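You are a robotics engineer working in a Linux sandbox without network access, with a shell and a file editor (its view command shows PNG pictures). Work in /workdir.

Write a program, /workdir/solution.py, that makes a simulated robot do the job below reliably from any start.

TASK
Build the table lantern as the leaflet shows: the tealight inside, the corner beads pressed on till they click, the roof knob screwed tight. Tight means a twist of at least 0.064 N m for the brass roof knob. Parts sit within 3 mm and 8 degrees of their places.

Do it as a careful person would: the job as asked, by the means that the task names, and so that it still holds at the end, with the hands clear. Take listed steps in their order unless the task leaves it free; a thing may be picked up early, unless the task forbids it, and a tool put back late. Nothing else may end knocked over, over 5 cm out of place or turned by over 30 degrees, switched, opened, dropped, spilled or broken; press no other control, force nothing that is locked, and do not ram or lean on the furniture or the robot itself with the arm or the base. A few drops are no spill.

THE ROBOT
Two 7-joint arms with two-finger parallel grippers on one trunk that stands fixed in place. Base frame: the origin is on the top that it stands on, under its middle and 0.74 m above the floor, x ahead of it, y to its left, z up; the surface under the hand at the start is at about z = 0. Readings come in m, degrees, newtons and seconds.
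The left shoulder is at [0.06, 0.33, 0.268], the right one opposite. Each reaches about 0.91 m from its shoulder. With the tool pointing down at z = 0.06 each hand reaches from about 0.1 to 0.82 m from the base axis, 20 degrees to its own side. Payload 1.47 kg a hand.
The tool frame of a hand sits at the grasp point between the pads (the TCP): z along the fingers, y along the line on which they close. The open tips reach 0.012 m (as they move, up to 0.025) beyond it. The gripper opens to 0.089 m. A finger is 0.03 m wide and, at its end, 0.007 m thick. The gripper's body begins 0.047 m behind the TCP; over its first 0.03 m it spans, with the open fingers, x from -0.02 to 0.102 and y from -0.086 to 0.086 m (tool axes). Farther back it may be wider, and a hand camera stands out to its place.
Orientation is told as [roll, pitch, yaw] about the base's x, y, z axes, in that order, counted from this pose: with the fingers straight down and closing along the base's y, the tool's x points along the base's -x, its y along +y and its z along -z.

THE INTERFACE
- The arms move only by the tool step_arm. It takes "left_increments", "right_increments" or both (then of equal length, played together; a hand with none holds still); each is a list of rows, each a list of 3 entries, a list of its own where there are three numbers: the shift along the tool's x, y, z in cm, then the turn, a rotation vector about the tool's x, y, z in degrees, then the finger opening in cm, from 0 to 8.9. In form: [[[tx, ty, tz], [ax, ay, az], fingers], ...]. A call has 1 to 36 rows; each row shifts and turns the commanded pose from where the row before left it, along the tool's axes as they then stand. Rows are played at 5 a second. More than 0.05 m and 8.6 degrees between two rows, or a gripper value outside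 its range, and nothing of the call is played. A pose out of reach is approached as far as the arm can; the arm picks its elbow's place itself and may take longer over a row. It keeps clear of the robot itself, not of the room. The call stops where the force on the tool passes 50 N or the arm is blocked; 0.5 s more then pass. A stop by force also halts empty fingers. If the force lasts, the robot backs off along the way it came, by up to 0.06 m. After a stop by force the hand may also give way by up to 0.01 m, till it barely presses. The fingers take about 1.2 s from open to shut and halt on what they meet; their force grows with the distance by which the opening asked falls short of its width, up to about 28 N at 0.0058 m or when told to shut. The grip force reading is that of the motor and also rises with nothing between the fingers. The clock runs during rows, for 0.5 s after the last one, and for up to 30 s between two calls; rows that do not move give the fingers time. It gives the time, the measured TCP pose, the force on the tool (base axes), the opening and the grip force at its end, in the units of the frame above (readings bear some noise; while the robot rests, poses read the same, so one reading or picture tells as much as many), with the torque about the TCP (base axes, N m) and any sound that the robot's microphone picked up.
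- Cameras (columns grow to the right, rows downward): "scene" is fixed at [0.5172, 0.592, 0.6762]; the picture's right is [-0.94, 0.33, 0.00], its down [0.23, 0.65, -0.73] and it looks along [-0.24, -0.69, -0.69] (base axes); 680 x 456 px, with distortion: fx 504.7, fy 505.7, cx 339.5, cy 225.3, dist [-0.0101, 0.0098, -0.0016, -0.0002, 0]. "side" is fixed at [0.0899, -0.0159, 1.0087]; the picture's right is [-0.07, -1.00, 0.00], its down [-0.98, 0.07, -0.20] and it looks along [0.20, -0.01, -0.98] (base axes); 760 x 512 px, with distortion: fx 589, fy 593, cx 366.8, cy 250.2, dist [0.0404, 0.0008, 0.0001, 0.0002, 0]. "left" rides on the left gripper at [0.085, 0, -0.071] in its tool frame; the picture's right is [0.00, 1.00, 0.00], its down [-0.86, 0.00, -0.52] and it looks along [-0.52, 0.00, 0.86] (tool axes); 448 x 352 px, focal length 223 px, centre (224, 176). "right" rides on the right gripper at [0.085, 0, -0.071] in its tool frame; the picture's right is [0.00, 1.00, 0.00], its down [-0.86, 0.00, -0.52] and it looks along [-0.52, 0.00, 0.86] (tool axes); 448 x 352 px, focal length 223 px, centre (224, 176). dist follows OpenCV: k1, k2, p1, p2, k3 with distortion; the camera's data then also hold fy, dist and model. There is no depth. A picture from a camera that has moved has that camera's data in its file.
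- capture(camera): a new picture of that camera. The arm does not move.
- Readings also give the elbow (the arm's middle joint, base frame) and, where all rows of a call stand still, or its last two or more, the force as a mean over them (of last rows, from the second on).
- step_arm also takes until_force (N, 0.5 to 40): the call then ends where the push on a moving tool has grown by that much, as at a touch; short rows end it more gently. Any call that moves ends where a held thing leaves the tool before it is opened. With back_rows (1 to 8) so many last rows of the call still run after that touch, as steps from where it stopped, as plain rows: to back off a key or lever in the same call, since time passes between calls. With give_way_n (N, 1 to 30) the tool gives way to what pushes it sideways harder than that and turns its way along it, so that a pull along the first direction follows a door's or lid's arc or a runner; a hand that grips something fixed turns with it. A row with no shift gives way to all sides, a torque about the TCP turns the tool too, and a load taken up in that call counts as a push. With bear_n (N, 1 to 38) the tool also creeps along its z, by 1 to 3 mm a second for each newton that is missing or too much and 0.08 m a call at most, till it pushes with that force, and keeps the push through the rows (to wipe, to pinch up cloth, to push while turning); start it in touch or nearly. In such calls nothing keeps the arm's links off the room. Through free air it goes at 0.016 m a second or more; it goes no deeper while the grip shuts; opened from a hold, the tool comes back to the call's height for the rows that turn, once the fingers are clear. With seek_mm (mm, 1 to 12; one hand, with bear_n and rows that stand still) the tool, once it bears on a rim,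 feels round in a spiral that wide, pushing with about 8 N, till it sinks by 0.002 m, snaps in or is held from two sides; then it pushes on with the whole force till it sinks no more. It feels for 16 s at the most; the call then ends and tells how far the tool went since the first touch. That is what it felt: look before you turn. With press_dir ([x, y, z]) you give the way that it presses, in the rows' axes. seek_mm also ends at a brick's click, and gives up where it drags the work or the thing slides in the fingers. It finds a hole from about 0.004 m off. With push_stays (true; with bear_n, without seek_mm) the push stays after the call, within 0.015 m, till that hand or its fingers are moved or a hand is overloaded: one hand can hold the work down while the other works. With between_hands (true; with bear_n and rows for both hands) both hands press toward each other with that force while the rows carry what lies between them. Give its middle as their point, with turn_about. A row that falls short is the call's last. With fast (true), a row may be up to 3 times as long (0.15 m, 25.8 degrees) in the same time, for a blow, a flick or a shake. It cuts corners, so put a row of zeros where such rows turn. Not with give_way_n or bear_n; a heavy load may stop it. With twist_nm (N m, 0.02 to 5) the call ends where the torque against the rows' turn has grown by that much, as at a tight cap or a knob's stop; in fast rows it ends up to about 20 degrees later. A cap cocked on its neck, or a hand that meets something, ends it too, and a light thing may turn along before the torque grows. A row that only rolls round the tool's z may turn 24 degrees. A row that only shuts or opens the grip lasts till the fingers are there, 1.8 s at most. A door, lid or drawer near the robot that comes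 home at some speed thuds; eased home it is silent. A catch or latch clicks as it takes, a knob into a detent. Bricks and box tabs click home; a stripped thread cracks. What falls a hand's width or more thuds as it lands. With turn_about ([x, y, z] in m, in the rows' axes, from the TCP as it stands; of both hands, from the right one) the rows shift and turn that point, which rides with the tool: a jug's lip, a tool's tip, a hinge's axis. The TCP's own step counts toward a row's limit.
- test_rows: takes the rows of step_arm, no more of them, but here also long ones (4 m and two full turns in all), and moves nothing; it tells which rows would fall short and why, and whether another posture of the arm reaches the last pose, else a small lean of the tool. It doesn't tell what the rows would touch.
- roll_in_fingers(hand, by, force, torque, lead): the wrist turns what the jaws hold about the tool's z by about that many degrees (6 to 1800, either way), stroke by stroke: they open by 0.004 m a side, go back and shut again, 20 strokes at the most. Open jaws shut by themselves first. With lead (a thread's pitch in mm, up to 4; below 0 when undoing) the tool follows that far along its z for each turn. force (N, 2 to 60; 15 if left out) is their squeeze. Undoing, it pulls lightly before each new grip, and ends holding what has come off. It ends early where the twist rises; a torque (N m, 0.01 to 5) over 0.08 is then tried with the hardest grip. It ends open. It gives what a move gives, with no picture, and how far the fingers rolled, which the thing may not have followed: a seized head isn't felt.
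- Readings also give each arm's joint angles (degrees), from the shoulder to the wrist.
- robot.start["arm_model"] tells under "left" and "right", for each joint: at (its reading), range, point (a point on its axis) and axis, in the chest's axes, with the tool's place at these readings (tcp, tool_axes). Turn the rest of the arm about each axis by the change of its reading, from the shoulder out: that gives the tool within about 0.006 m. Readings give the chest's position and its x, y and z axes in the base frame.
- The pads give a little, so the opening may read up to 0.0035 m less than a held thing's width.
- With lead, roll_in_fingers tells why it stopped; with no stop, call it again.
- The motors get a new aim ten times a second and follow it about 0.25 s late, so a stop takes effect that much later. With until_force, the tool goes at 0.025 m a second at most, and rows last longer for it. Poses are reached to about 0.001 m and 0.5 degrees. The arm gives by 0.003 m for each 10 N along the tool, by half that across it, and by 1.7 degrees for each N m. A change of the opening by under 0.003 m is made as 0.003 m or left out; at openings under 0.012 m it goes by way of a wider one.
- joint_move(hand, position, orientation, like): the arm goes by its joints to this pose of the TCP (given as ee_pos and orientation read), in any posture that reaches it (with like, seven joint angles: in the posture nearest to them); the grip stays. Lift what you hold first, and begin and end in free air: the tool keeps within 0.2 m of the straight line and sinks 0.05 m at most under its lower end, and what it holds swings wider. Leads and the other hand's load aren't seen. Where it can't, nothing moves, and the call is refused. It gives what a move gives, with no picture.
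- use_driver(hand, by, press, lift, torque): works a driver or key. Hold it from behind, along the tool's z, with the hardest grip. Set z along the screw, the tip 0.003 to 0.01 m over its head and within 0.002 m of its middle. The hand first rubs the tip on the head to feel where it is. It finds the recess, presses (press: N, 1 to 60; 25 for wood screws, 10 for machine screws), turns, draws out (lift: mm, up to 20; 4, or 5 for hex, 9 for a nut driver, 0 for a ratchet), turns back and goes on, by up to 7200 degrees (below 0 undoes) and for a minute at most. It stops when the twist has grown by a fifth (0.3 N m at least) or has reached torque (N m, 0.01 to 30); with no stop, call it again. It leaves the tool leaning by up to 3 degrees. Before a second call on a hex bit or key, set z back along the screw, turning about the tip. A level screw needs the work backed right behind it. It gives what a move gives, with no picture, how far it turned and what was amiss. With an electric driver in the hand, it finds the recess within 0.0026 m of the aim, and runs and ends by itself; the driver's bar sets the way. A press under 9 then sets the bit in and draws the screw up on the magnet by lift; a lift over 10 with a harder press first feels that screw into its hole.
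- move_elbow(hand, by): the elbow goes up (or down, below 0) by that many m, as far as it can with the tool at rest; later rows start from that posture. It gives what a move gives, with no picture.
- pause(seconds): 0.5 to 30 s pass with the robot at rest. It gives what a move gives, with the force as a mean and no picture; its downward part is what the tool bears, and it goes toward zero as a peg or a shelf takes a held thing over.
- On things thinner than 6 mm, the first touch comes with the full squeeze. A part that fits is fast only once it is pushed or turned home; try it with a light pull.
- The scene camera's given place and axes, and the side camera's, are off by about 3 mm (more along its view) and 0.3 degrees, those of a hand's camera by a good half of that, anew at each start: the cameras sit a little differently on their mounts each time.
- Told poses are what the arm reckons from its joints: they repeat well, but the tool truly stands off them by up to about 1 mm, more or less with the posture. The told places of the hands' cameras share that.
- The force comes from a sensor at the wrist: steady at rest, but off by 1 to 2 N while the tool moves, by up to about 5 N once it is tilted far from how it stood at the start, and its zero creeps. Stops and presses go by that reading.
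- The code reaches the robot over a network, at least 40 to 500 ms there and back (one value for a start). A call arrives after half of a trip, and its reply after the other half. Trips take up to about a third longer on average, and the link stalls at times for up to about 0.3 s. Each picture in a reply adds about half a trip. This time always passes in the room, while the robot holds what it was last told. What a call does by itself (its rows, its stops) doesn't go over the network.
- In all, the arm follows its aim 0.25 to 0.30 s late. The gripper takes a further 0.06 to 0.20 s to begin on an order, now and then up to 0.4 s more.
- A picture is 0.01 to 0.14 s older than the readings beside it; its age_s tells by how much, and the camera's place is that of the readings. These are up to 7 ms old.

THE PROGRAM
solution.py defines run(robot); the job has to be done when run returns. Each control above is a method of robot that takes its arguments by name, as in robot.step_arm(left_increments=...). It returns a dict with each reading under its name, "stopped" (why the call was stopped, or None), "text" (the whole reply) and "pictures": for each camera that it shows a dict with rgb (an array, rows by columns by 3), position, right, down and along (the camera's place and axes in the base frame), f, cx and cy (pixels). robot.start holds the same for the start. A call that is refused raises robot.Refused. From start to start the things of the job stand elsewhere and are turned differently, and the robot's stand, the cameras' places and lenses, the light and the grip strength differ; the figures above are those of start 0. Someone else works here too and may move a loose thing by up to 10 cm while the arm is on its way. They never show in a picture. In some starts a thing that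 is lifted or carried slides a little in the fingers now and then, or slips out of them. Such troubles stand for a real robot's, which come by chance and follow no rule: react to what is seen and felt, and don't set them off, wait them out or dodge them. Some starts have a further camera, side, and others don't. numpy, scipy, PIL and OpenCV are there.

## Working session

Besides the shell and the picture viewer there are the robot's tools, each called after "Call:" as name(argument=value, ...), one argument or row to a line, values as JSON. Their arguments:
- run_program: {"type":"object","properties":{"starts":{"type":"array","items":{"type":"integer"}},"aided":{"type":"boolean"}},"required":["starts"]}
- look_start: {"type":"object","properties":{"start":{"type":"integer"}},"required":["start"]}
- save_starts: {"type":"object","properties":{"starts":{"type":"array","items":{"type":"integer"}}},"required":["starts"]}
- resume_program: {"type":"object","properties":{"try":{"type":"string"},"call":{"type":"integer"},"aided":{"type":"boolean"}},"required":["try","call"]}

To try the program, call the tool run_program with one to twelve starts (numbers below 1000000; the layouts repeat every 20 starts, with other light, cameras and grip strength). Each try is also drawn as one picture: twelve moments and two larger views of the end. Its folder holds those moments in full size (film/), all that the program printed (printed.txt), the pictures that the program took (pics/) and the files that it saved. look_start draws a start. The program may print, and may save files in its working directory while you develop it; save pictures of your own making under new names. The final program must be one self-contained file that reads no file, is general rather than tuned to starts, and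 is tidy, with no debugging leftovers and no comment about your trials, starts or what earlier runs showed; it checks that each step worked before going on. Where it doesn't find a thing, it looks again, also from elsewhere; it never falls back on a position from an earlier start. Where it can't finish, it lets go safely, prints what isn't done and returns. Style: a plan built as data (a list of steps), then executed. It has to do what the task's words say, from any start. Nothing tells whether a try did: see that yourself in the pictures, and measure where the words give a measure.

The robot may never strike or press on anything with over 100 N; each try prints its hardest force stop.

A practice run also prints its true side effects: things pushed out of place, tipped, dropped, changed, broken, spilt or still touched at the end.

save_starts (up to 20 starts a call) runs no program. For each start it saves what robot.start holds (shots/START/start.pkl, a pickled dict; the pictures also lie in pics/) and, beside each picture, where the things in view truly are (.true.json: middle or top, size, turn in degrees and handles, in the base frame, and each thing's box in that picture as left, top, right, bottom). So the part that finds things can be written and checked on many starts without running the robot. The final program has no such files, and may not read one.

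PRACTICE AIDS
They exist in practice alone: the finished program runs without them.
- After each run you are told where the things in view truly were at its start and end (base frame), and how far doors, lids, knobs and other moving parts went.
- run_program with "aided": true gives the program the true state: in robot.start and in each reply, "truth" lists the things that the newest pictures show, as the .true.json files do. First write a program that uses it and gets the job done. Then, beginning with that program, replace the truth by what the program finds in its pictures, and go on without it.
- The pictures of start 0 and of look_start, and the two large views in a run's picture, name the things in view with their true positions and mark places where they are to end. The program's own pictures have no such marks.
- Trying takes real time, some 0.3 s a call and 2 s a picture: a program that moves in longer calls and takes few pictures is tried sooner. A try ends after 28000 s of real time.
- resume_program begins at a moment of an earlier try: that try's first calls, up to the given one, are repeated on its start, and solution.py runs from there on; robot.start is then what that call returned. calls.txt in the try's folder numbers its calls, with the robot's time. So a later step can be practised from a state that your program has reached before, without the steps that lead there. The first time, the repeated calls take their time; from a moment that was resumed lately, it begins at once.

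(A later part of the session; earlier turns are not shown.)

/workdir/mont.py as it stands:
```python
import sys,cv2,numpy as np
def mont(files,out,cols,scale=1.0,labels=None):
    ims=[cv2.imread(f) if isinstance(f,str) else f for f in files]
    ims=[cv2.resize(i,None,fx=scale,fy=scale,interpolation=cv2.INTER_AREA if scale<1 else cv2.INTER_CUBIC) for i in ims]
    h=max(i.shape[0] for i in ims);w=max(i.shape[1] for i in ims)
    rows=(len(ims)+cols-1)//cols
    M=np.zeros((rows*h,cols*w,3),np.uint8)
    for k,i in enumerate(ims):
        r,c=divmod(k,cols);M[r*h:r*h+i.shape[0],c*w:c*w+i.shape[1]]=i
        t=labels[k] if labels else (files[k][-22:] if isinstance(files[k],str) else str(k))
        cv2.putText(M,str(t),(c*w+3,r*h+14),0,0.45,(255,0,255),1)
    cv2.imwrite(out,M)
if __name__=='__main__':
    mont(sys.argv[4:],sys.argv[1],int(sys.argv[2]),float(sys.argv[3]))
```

View /workdir/runs/002_start5/pics/000_side.png

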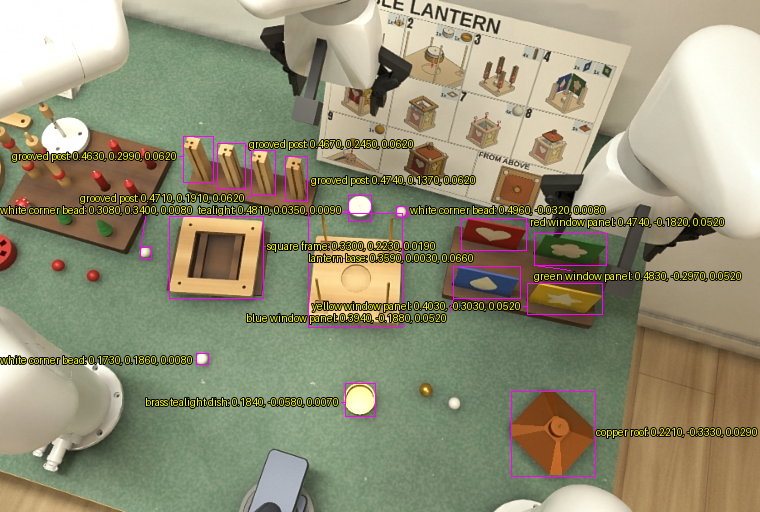

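```bash
cd /workdir; python3 mont.py v/a.png 3 0.9 shots/{1,2,3,4,5,6,7,8,9}/pics/000_scene.png; python3 -c "
import pickle
for n in range(20):
    s=pickle.load(open(f'shots/{n}/start.pkl','rb'))
    print(n,[(c,p['position'].round(2).tolist(),p['f'],p['rgb'].shape[:2]) for c,p in s['pictures'].items() if c in('scene','side')], s['pictures']['left']['f'], s['pictures']['right']['f'], s['arm_model']['left']['point'][0])
"
```

```text
0 [('scene', [0.52, 0.59, 0.68], 504.7, (456, 680)), ('side', [0.09, -0.02, 1.01], 589.0, (512, 760))] 223.2 223.2 [0.06, 0.33, 0.0]
1 [('scene', [0.11, -0.73, 0.59], 573.2, (456, 680)), ('side', [-0.06, 0.03, 0.96], 688.5, (512, 760))] 223.2 223.2 [0.06, 0.33, 0.0]
2 [('scene', [0.61, 0.63, 0.76], 433.5, (456, 680)), ('side', [0.13, -0.68, 0.76], 696.4, (512, 760))] 223.2 223.2 [0.06, 0.33, 0.0]
3 [('scene', [-0.05, -0.77, 0.78], 531.9, (456, 680)), ('side', [0.13, 0.71, 0.41], 681.1, (512, 760))] 223.2 223.2 [0.06, 0.33, 0.0]
4 [('scene', [-0.26, -0.81, 0.77], 563.7, (456, 680)), ('side', [0.01, -0.16, 1.02], 696.4, (512, 760))] 223.2 223.2 [0.06, 0.33, 0.0]
5 [('scene', [0.34, 0.58, 0.82], 533.8, (456, 680)), ('side', [-0.02, -0.13, 1.01], 681.8, (512, 760))] 223.2 223.2 [0.06, 0.33, 0.0]
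6 [('scene', [0.3, 0.66, 0.66], 526.6, (456, 680)), ('side', [-0.01, -0.01, 0.99], 696.4, (512, 760))] 223.2 223.2 [0.06, 0.33, 0.0]
7 [('scene', [0.16, 0.6, 0.74], 589.8, (456, 680)), ('side', [0.07, 0.04, 1.0], 696.4, (512, 760))] 223.2 223.2 [0.06, 0.33, 0.0]
8 [('scene', [-0.08, -0.91, 0.62], 508.1, (456, 680)), ('side', [0.07, 0.01, 1.02], 641.4, (512, 760))] 223.2 223.2 [0.06, 0.33, 0.0]
9 [('scene', [0.34, 0.59, 0.72], 580.8, (456, 680)), ('side', [-0.06, -0.74, 0.72], 620.4, (512, 760))] 223.2 223.2 [0.06, 0.33, 0.0]
10 [('scene', [-0.04, -0.45, 0.91], 495.2, (456, 680)), ('side', [0.29, 0.17, 1.42], 696.4, (512, 760))] 223.2 223.2 [0.06, 0.33, 0.0]
11 [('scene', [0.46, 0.95, 0.95], 603.1, (456, 680)), ('side', [-0.04, -0.13, 1.01], 586.8, (512, 760))] 223.2 223.2 [0.06, 0.33, 0.0]
12 [('scene', [0.29, 1.03, 0.78], 603.1, (456, 680)), ('side', [-0.08, 0.09, 0.99], 653.9, (512, 760))] 223.2 223.2 [0.06, 0.33, 0.0]
13 [('scene', [0.0, -0.8, 0.69], 603.1, (456, 680)), ('side', [-0.08, -0.01, 1.03], 616.4, (512, 760))] 223.2 223.2 [0.06, 0.33, 0.0]
14 [('scene', [0.58, 0.8, 1.04], 603.1, (456, 680)), ('side', [0.01, -0.14, 1.03], 661.1, (512, 760))] 223.2 223.2 [0.06, 0.33, 0.0]
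15 [('scene', [0.18, 0.73, 0.61], 603.1, (456, 680)), ('side', [0.09, -0.05, 1.05], 696.4, (512, 760))] 223.2 223.2 [0.06, 0.33, 0.0]
16 [('scene', [0.03, -1.17, 0.65], 549.2, (456, 680)), ('side', [0.08, -0.18, 1.12], 565.8, (512, 760))] 223.2 223.2 [0.06, 0.33, 0.0]
17 [('scene', [0.29, 1.03, 0.79], 603.1, (456, 680)), ('side', [-0.0, -0.84, 0.43], 666.8, (512, 760))] 223.2 223.2 [0.06, 0.33, 0.0]
18 [('scene', [0.46, 0.5, 0.85], 545.4, (456, 680)), ('side', [-0.13, -1.15, 0.36], 696.4, (512, 760))] 223.2 223.2 [0.06, 0.33, 0.0]
19 [('scene', [0.28, 0.66, 0.72], 493.3, (456, 680)), ('side', [-0.05, -0.11, 0.99], 568.2, (512, 760))] 223.2 223.2 [0.06, 0.33, 0.0]
```

View /workdir/v/a.png

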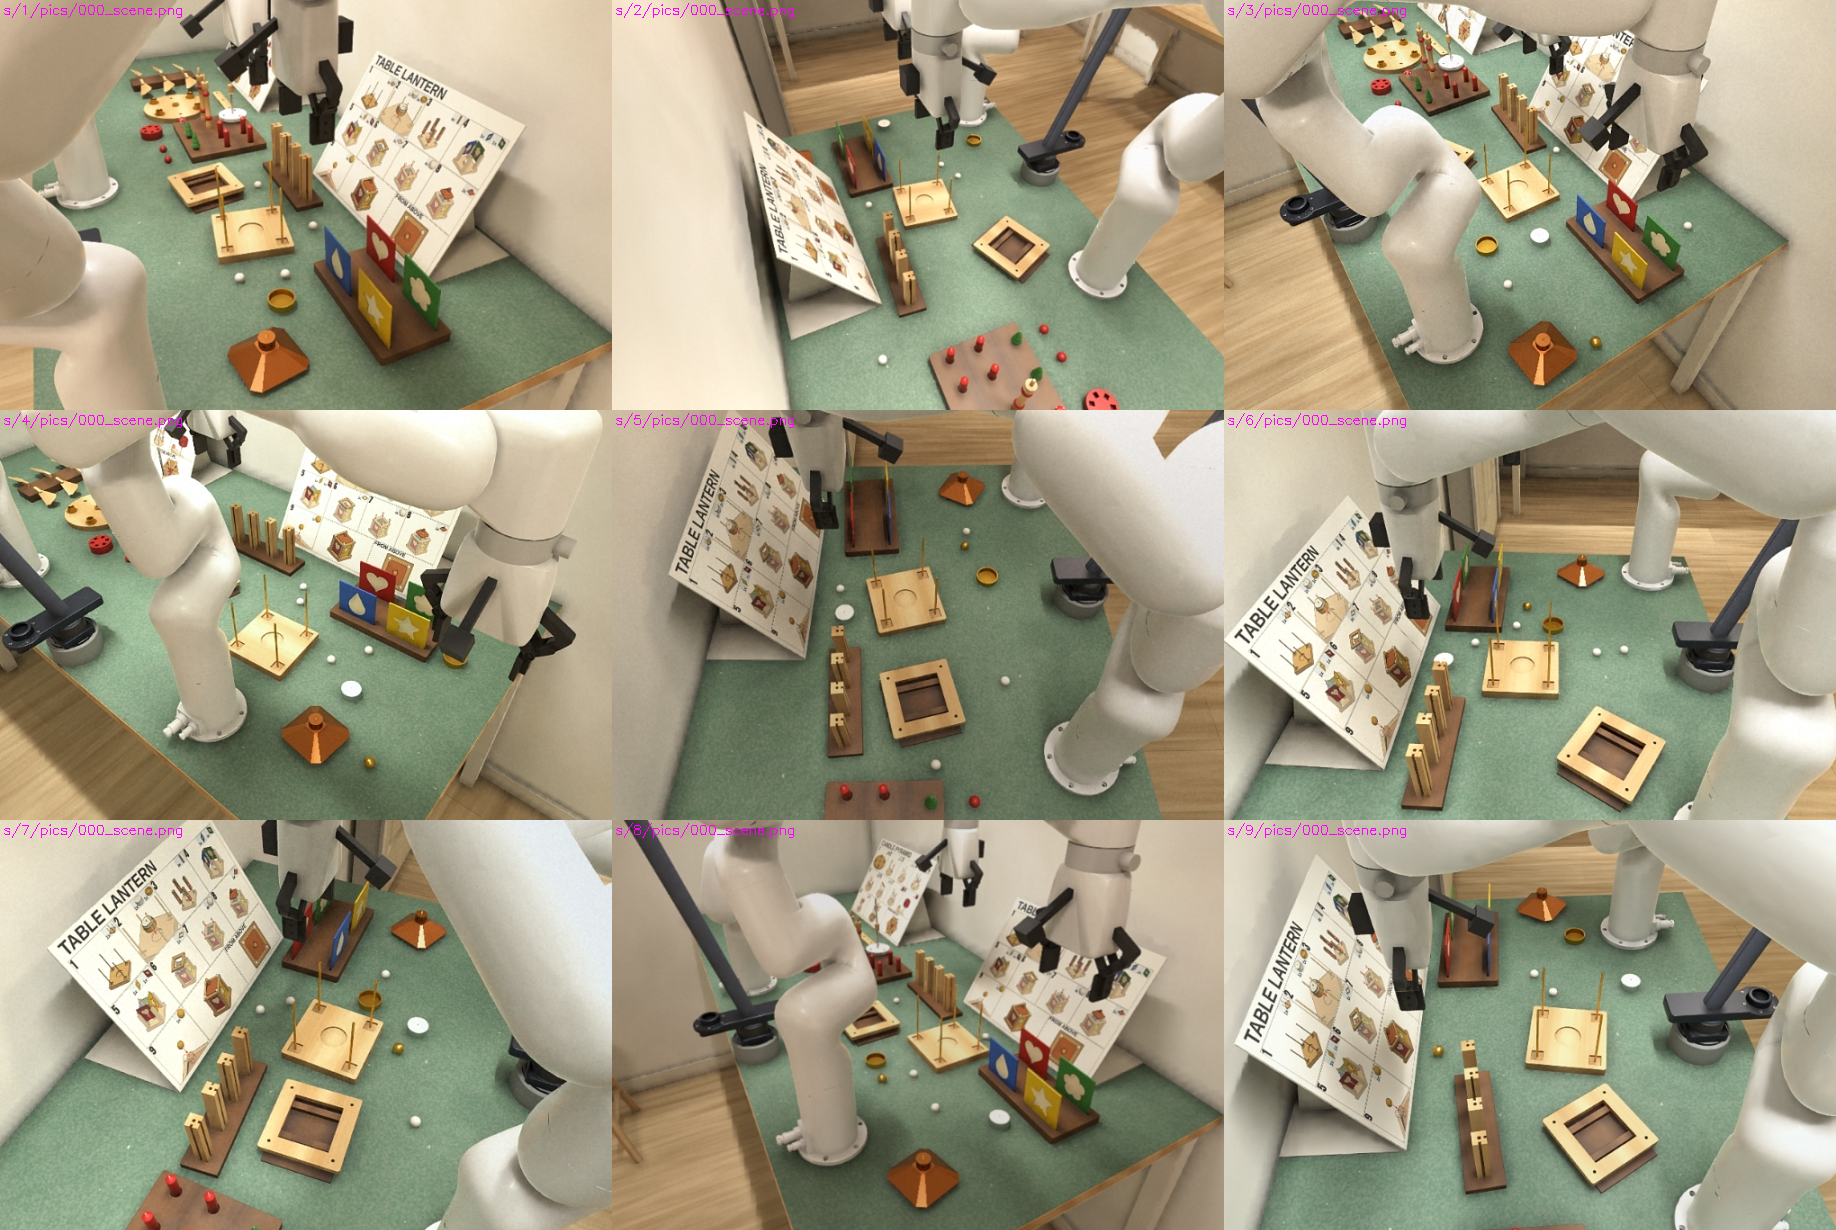

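```bash
cd /workdir; cat > geo.py <<'E'
import json,numpy as np,cv2,pickle
def load(f):
    c=json.load(open(f.replace('.png','.json')))
    for k in ('position','right','down','along'): c[k]=np.array(c[k])
    c['rgb']=cv2.imread(f)[:,:,::-1].copy()
    return c
def ray(c,uv):
    uv=np.array(uv,float).reshape(-1,1,2)
    K=np.array([[c['f'],0,c['cx']],[0,c.get('fy',c['f']),c['cy']],[0,0,1]])
    n=cv2.undistortPoints(uv,K,np.array(c.get('dist',[0,0,0,0,0]),float)).reshape(-1,2)
    d=n[:,:1]*c['right']+n[:,1:]*c['down']+c['along']
    return d[0] if len(d)==1 else d
def onz(c,uv,z):
    d=ray(c,uv); return c['position']+d*((z-c['position'][2])/d[...,2:3])
def proj(c,P):
    P=np.array(P,float); q=P-c['position']
    x=q@c['right']/(q@c['along']); y=q@c['down']/(q@c['along'])
    k=c.get('dist',[0]*5); r=x*x+y*y; s=1+k[0]*r+k[1]*r*r
    x,y=x*s+2*k[2]*x*y+k[3]*(r+2*x*x),y*s+k[2]*(r+2*y*y)+2*k[3]*x*y
    return np.stack([c['cx']+c['f']*x,c['cy']+c.get('fy',c['f'])*y],-1)
def tri(obs):
    A=np.zeros((3,3));b=np.zeros(3)
    for c,uv in obs:
        d=ray(c,uv);d/=np.linalg.norm(d);M=np.eye(3)-np.outer(d,d);A+=M;b+=M@c['position']
    return np.linalg.solve(A,b)
E
python3 -c "
from geo import *
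s=load('shots/0/pics/000_scene.png');d=load('shots/0/pics/000_side.png');l=load('shots/0/pics/000_left.png');r=load('shots/0/pics/000_right.png')
print(tri([(s,(221,399)),(l,(249,186))]))
print(onz(s,(221,399),0),onz(s,(196,236),0),onz(r,(200,175),0),onz(d,(471,112),0))
print(onz(s,(80,438),0))
for z in (.15,.2,.25,.3): print(onz(s,(30,315),z),onz(s,(63,110),z))
"
```

```text
[ 0.55882555  0.19848836 -0.01203585]
[0.56144254 0.20161419 0.        ] [ 0.55090462 -0.14675362  0.        ] [ 0.54452696 -0.22732849  0.        ] [ 0.53534483 -0.23782002  0.        ]
[0.75129291 0.19586936 0.        ]
[0.76381791 0.0935461  0.15      ] [ 0.74802953 -0.43372507  0.15      ]
[0.74038405 0.14090964 0.2       ] [ 0.7260959  -0.33625975  0.2       ]
[0.71695019 0.18827318 0.25      ] [ 0.70416227 -0.23879443  0.25      ]
[0.69351634 0.23563672 0.3       ] [ 0.68222864 -0.1413291   0.3       ]
```

```bash
cd /workdir; cat > lib0.py <<'E'
import numpy as np, cv2, time
from scipy.spatial.transform import Rotation as Rot
R0=np.diag([-1.,1,-1])
def rpy(r=0,p=0,y=0): return Rot.from_euler('xyz',[r,p,y],degrees=True).as_matrix()@R0
class Arm:
    def __init__(s,robot,side):
        s.robot=robot;s.side=side;s.take(robot.start);s.grip=s.width*100;s.grip=min(s.grip,8.9)
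    def take(s,r):
        s.r=r;s.p=np.array(r[s.side+'_ee_pos']);s.o=r[s.side+'_orientation'];s.R=rpy(*s.o);s.width=r[s.side+'_width'];s.f=np.array(r[s.side+'_force'])
    def rows(s,way,grip=None,step=0.045,turn=8.0):
        p,R=s.p.copy(),s.R.copy();out=[]
        g=s.grip if grip is None else grip
        for q,Q in way:
            q=np.array(q,float)
            if Q is None: Q=R
            rv=Rot.from_matrix(R.T@Q).as_rotvec()
            n=int(max(1,np.ceil(np.linalg.norm(q-p)/step),np.ceil(np.degrees(np.linalg.norm(rv))/turn)))
            d=(q-p)/n
            for i in range(n):
                out.append([(R.T@d*100).tolist(),np.degrees(rv/n).tolist(),g])
                R=R@Rot.from_rotvec(rv/n).as_matrix()
            p=q
        return out
    def go(s,way,grip=None,step=0.045,turn=8.0,**k):
        rows=s.rows(way,grip,step,turn)
        if grip is not None:s.grip=grip
        for i in range(0,len(rows),36):
            r=s.robot.step_arm(**{s.side+'_increments':rows[i:i+36]},**k);s.take(r)
            if r['stopped']:print('STOP',r['stopped']);break
        return r
    def to(s,p,R=None,**k): return s.go([(p,R)],**k)
    def look(s): return s.robot.capture(camera=s.side)['pictures'][s.side]
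CAM=np.array([0.085,0,-0.071]);AL=np.array([-0.5176,0,0.8556])
def view(target,R,dist): return np.array(target)-R@AL*dist-R@CAM
E
cat > e1.py <<'E'
def run(robot):
    L=Arm(robot,'left');Rr=Arm(robot,'right')
    r=Rr.to([0.35,-0.45,0.3]);print(r['text']);print(r.keys(),r['pictures'].keys())
    R=rpy(0,-25,0)
    def pt(y,s): return np.array([0.547,y,0])+s*np.array([0.56,0,0.83])
    t=view(pt(0,0.15),R,0.3);r=L.to(t,R);print(t,r['text']);L.look()
    for s,ys in ((0.22,(0.14,0.04,-0.07,-0.17)),(0.135,(-0.17,-0.07,0.04,0.14))):
        for y in ys:
            t=view(pt(y,s),R,0.145);r=L.to(t,R);print(t,L.p,L.o,r['t']);L.look()
    for y in (0.14,0.0,-0.15):
        t=view(pt(y,0.075),R,0.17);L.to(t+[0,0,0.06],R);print(t,L.p,L.o);L.look()
E
cat lib0.py e1.py > solution.py
```

```text
(no output)
```

Call:
run_program(
  starts=[0],
  aided=true,
)

```text
start 0: the program ran to its end; ended at 22 s after 25 calls; force stops 0; side effects: none; picture: runs/003_start0/film.png
truly, at the start (base frame, m): lantern base middle [0.319, 0.032, 0.066], turned -86.0 degrees; brass tealight dish middle [0.204, -0.095, 0.007], turned -164.0 degrees; tealight middle [0.352, -0.096, 0.009], turned 9.0 degrees; grooved post middle [0.478, 0.272, 0.062], turned 95.0 degrees; grooved post middle [0.483, 0.219, 0.062], turned -175.0 degrees; grooved post middle [0.487, 0.165, 0.062], turned 95.0 degrees; grooved post middle [0.492, 0.111, 0.062], turned -175.0 degrees; red window panel middle [0.494, -0.157, 0.052], turned -90.0 degrees; yellow window panel middle [0.414, -0.273, 0.052], turned -90.0 degrees; green window panel middle [0.494, -0.273, 0.052], turned -90.0 degrees; blue window panel middle [0.414, -0.157, 0.052], turned -90.0 degrees; square frame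 middle [0.31, 0.222, 0.019], turned -84.0 degrees; copper roof middle [0.226, -0.233, 0.029], turned 30.0 degrees; white corner bead middle [0.499, 0.033, 0.008], turned 75.0 degrees; white corner bead middle [0.447, -0.049, 0.008], turned -39.0 degrees; white corner bead middle [0.189, 0.039, 0.008], turned 111.0 degrees
truly, at the end (base frame, m): lantern base middle [0.319, 0.032, 0.066], turned -86.0 degrees; brass tealight dish middle [0.204, -0.095, 0.007], turned -164.0 degrees; tealight middle [0.352, -0.096, 0.009], turned 9.0 degrees; grooved post middle [0.478, 0.272, 0.062], turned 95.0 degrees; grooved post middle [0.483, 0.219, 0.062], turned -175.0 degrees; grooved post middle [0.487, 0.165, 0.062], turned 95.0 degrees; grooved post middle [0.492, 0.111, 0.062], turned -175.0 degrees; red window panel middle [0.494, -0.157, 0.052], turned -90.0 degrees; yellow window panel middle [0.414, -0.273, 0.052], turned -90.0 degrees; green window panel middle [0.494, -0.273, 0.052], turned -90.0 degrees; blue window panel middle [0.414, -0.157, 0.052], turned -90.0 degrees; square frame middle [0.31, 0.222, 0.019], turned -84.0 degrees; copper roof middle [0.226, -0.233, 0.029], turned 30.0 degrees; white corner bead middle [0.499, 0.033, 0.008], turned 75.0 degrees; white corner bead middle [0.447, -0.049, 0.008], turned -39.0 degrees; white corner bead middle [0.189, 0.039, 0.008], turned 111.0 degrees
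_force: [-0.2, 0.0, -0.1]
right_ft_torque: [0.0, -0.03, 0.0]
right_width: 0.0888
right_grip_force: 0.2
right_joint angles: [53.8, -60.4, -46.7, 131.0, -39.5, 97.3, -159.9]
right_elbow: [-0.049, -0.5439, 0.444]
right joints allow a turn about the tool's z of: [360.0, -50.0]
chest position: [-0.0001, 0.0001, 0.268]
chest axes: [[1.0, 0.0, 0.0], [0.0, 1.0, 0.0], [0.0, 0.0, 1.0]]
dict_keys(['stopped', 'text', 't', 'left_ee_pos', 'left_orientation', 'left_force', 'left_ft_torque', 'left_width', 'left_grip_force', 'left_joint angles', 'left_elbow', 'right_ee_pos', 'right_orientation', 'right_force', 'right_ft_torque', 'right_width', 'right_grip_force', 'right_joint angles', 'right_elbow', "right joints allow a turn about the tool's z of", 'chest position', 'chest axes', 'truth', 'pictures']) dict_keys([])
[0.48883293 0.         0.26308162] t: 4.5
left_ee_pos: [0.4889, -0.0, 0.263]
left_orientation: [0.2, -24.6, 0.0]
left_force: [-0.6, -0.4, 0.3]
left_ft_torque: [0.05, -0.08, 0.01]
left_width: 0.0888
left_grip_force: 0.0
left_joint angles: [61.6, 0.3, -18.7, 117.4, -23.2, 46.3, -123.3]
left_elbow: [0.0988, 0.2931, 0.561]
right_ee_pos: [0.3507, -0.4493, 0.2998]
right_orientation: [0.1, 0.0, 0.1]
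right_force: [-0.1, -0.2, 0.0]
right_ft_torque: [0.02, -0.01, 0.0]
right_width: 0.0888
right_grip_force: 0.0
right_joint angles: [53.8, -60.5, -46.7, 131.0, -39.6, 97.3, -159.9]
right_elbow: [-0.049, -0.5439, 0.444]
left joints allow a turn about the tool's z of: [50.0, -290.0]
chest position: [-0.0001, 0.0001, 0.268]
chest axes: [[1.0, 0.0, 0.0], [0.0, 1.0, 0.0], [0.0, 0.0, 1.0]]
[0.65679098 0.14       0.23489471] [0.6579 0.1394 0.2361] [-0.1, -25.2, 0.0] 6.2
[0.65679098 0.04       0.23489471] [0.6559 0.0398 0.2343] [0.1, -25.3, 0.1] 7.5
[ 0.65679098 -0.07        0.23489471] [ 0.6563 -0.0692  0.2357] [0.1, -24.7, -0.1] 8.8
[ 0.65679098 -0.17        0.23489471] [ 0.6564 -0.1694  0.2339] [-0.4, -25.2, 0.1] 10.4
[ 0.60919098 -0.17        0.16434471] [ 0.6093 -0.1706  0.1647] [0.4, -24.8, -0.2] 11.9
[ 0.60919098 -0.07        0.16434471] [ 0.6094 -0.0703  0.1644] [-0.4, -25.3, 0.1] 14.1
[0.60919098 0.04       0.16434471] [0.6092 0.0396 0.1649] [-0.1, -25.0, 0.0] 15.5
[0.60919098 0.14       0.16434471] [0.6093 0.1401 0.1645] [0.1, -25.0, 0.1] 16.9
[0.55482355 0.14       0.12846195] [0.5542 0.14   0.1892] [0.1, -25.0, 0.0]
[0.55482355 0.         0.12846195] [0.5553 0.0008 0.1886] [0.0, -24.9, 0.0]
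[ 0.55482355 -0.15        0.12846195] [ 0.5547 -0.1502  0.189 ] [0.0, -24.9, 0.0]
```

```bash
cd /workdir; ls runs/003_start0 runs/003_start0/pics; cat runs/003_start0/calls.txt | head -8; python3 - <<'E'
from mont import *
import glob
f=sorted(glob.glob('runs/003_start0/pics/*left.png'))
print(len(f))
ims=[cv2.imread(x)[::-1,::-1] for x in f[-12:]]
mont([ims[0]],'v/a.png',1,3)
mont([i[60:300,90:360] for i in ims[1:5]],'v/b.png',2,3.4)
mont([i[60:300,90:360] for i in ims[5:9]],'v/c.png',2,3.4)
mont([i[40:352,40:400] for i in ims[9:]],'v/d.png',2,2.6)
E
```

```text
runs/003_start0:
calls.txt
film
film.png
pics
printed.txt
solution.py

runs/003_start0/pics:
000_left.json
000_left.png
000_right.json
000_right.png
000_scene.json
000_scene.png
000_side.json
000_side.png
003_left.json
003_left.png
006_left.json
006_left.png
008_left.json
008_left.png
010_left.json
010_left.png
012_left.json
012_left.png
015_left.json
015_left.png
017_left.json
017_left.png
019_left.json
019_left.png
022_left.json
022_left.png
024_left.json
024_left.png
026_left.json
026_left.png
029_left.json
029_left.png
1 2.9 s step_arm
2 4.5 s step_arm
3 4.5 s capture
4 6.2 s step_arm
5 6.2 s capture
6 7.5 s step_arm
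7 7.5 s capture
8 8.8 s step_arm
13
```

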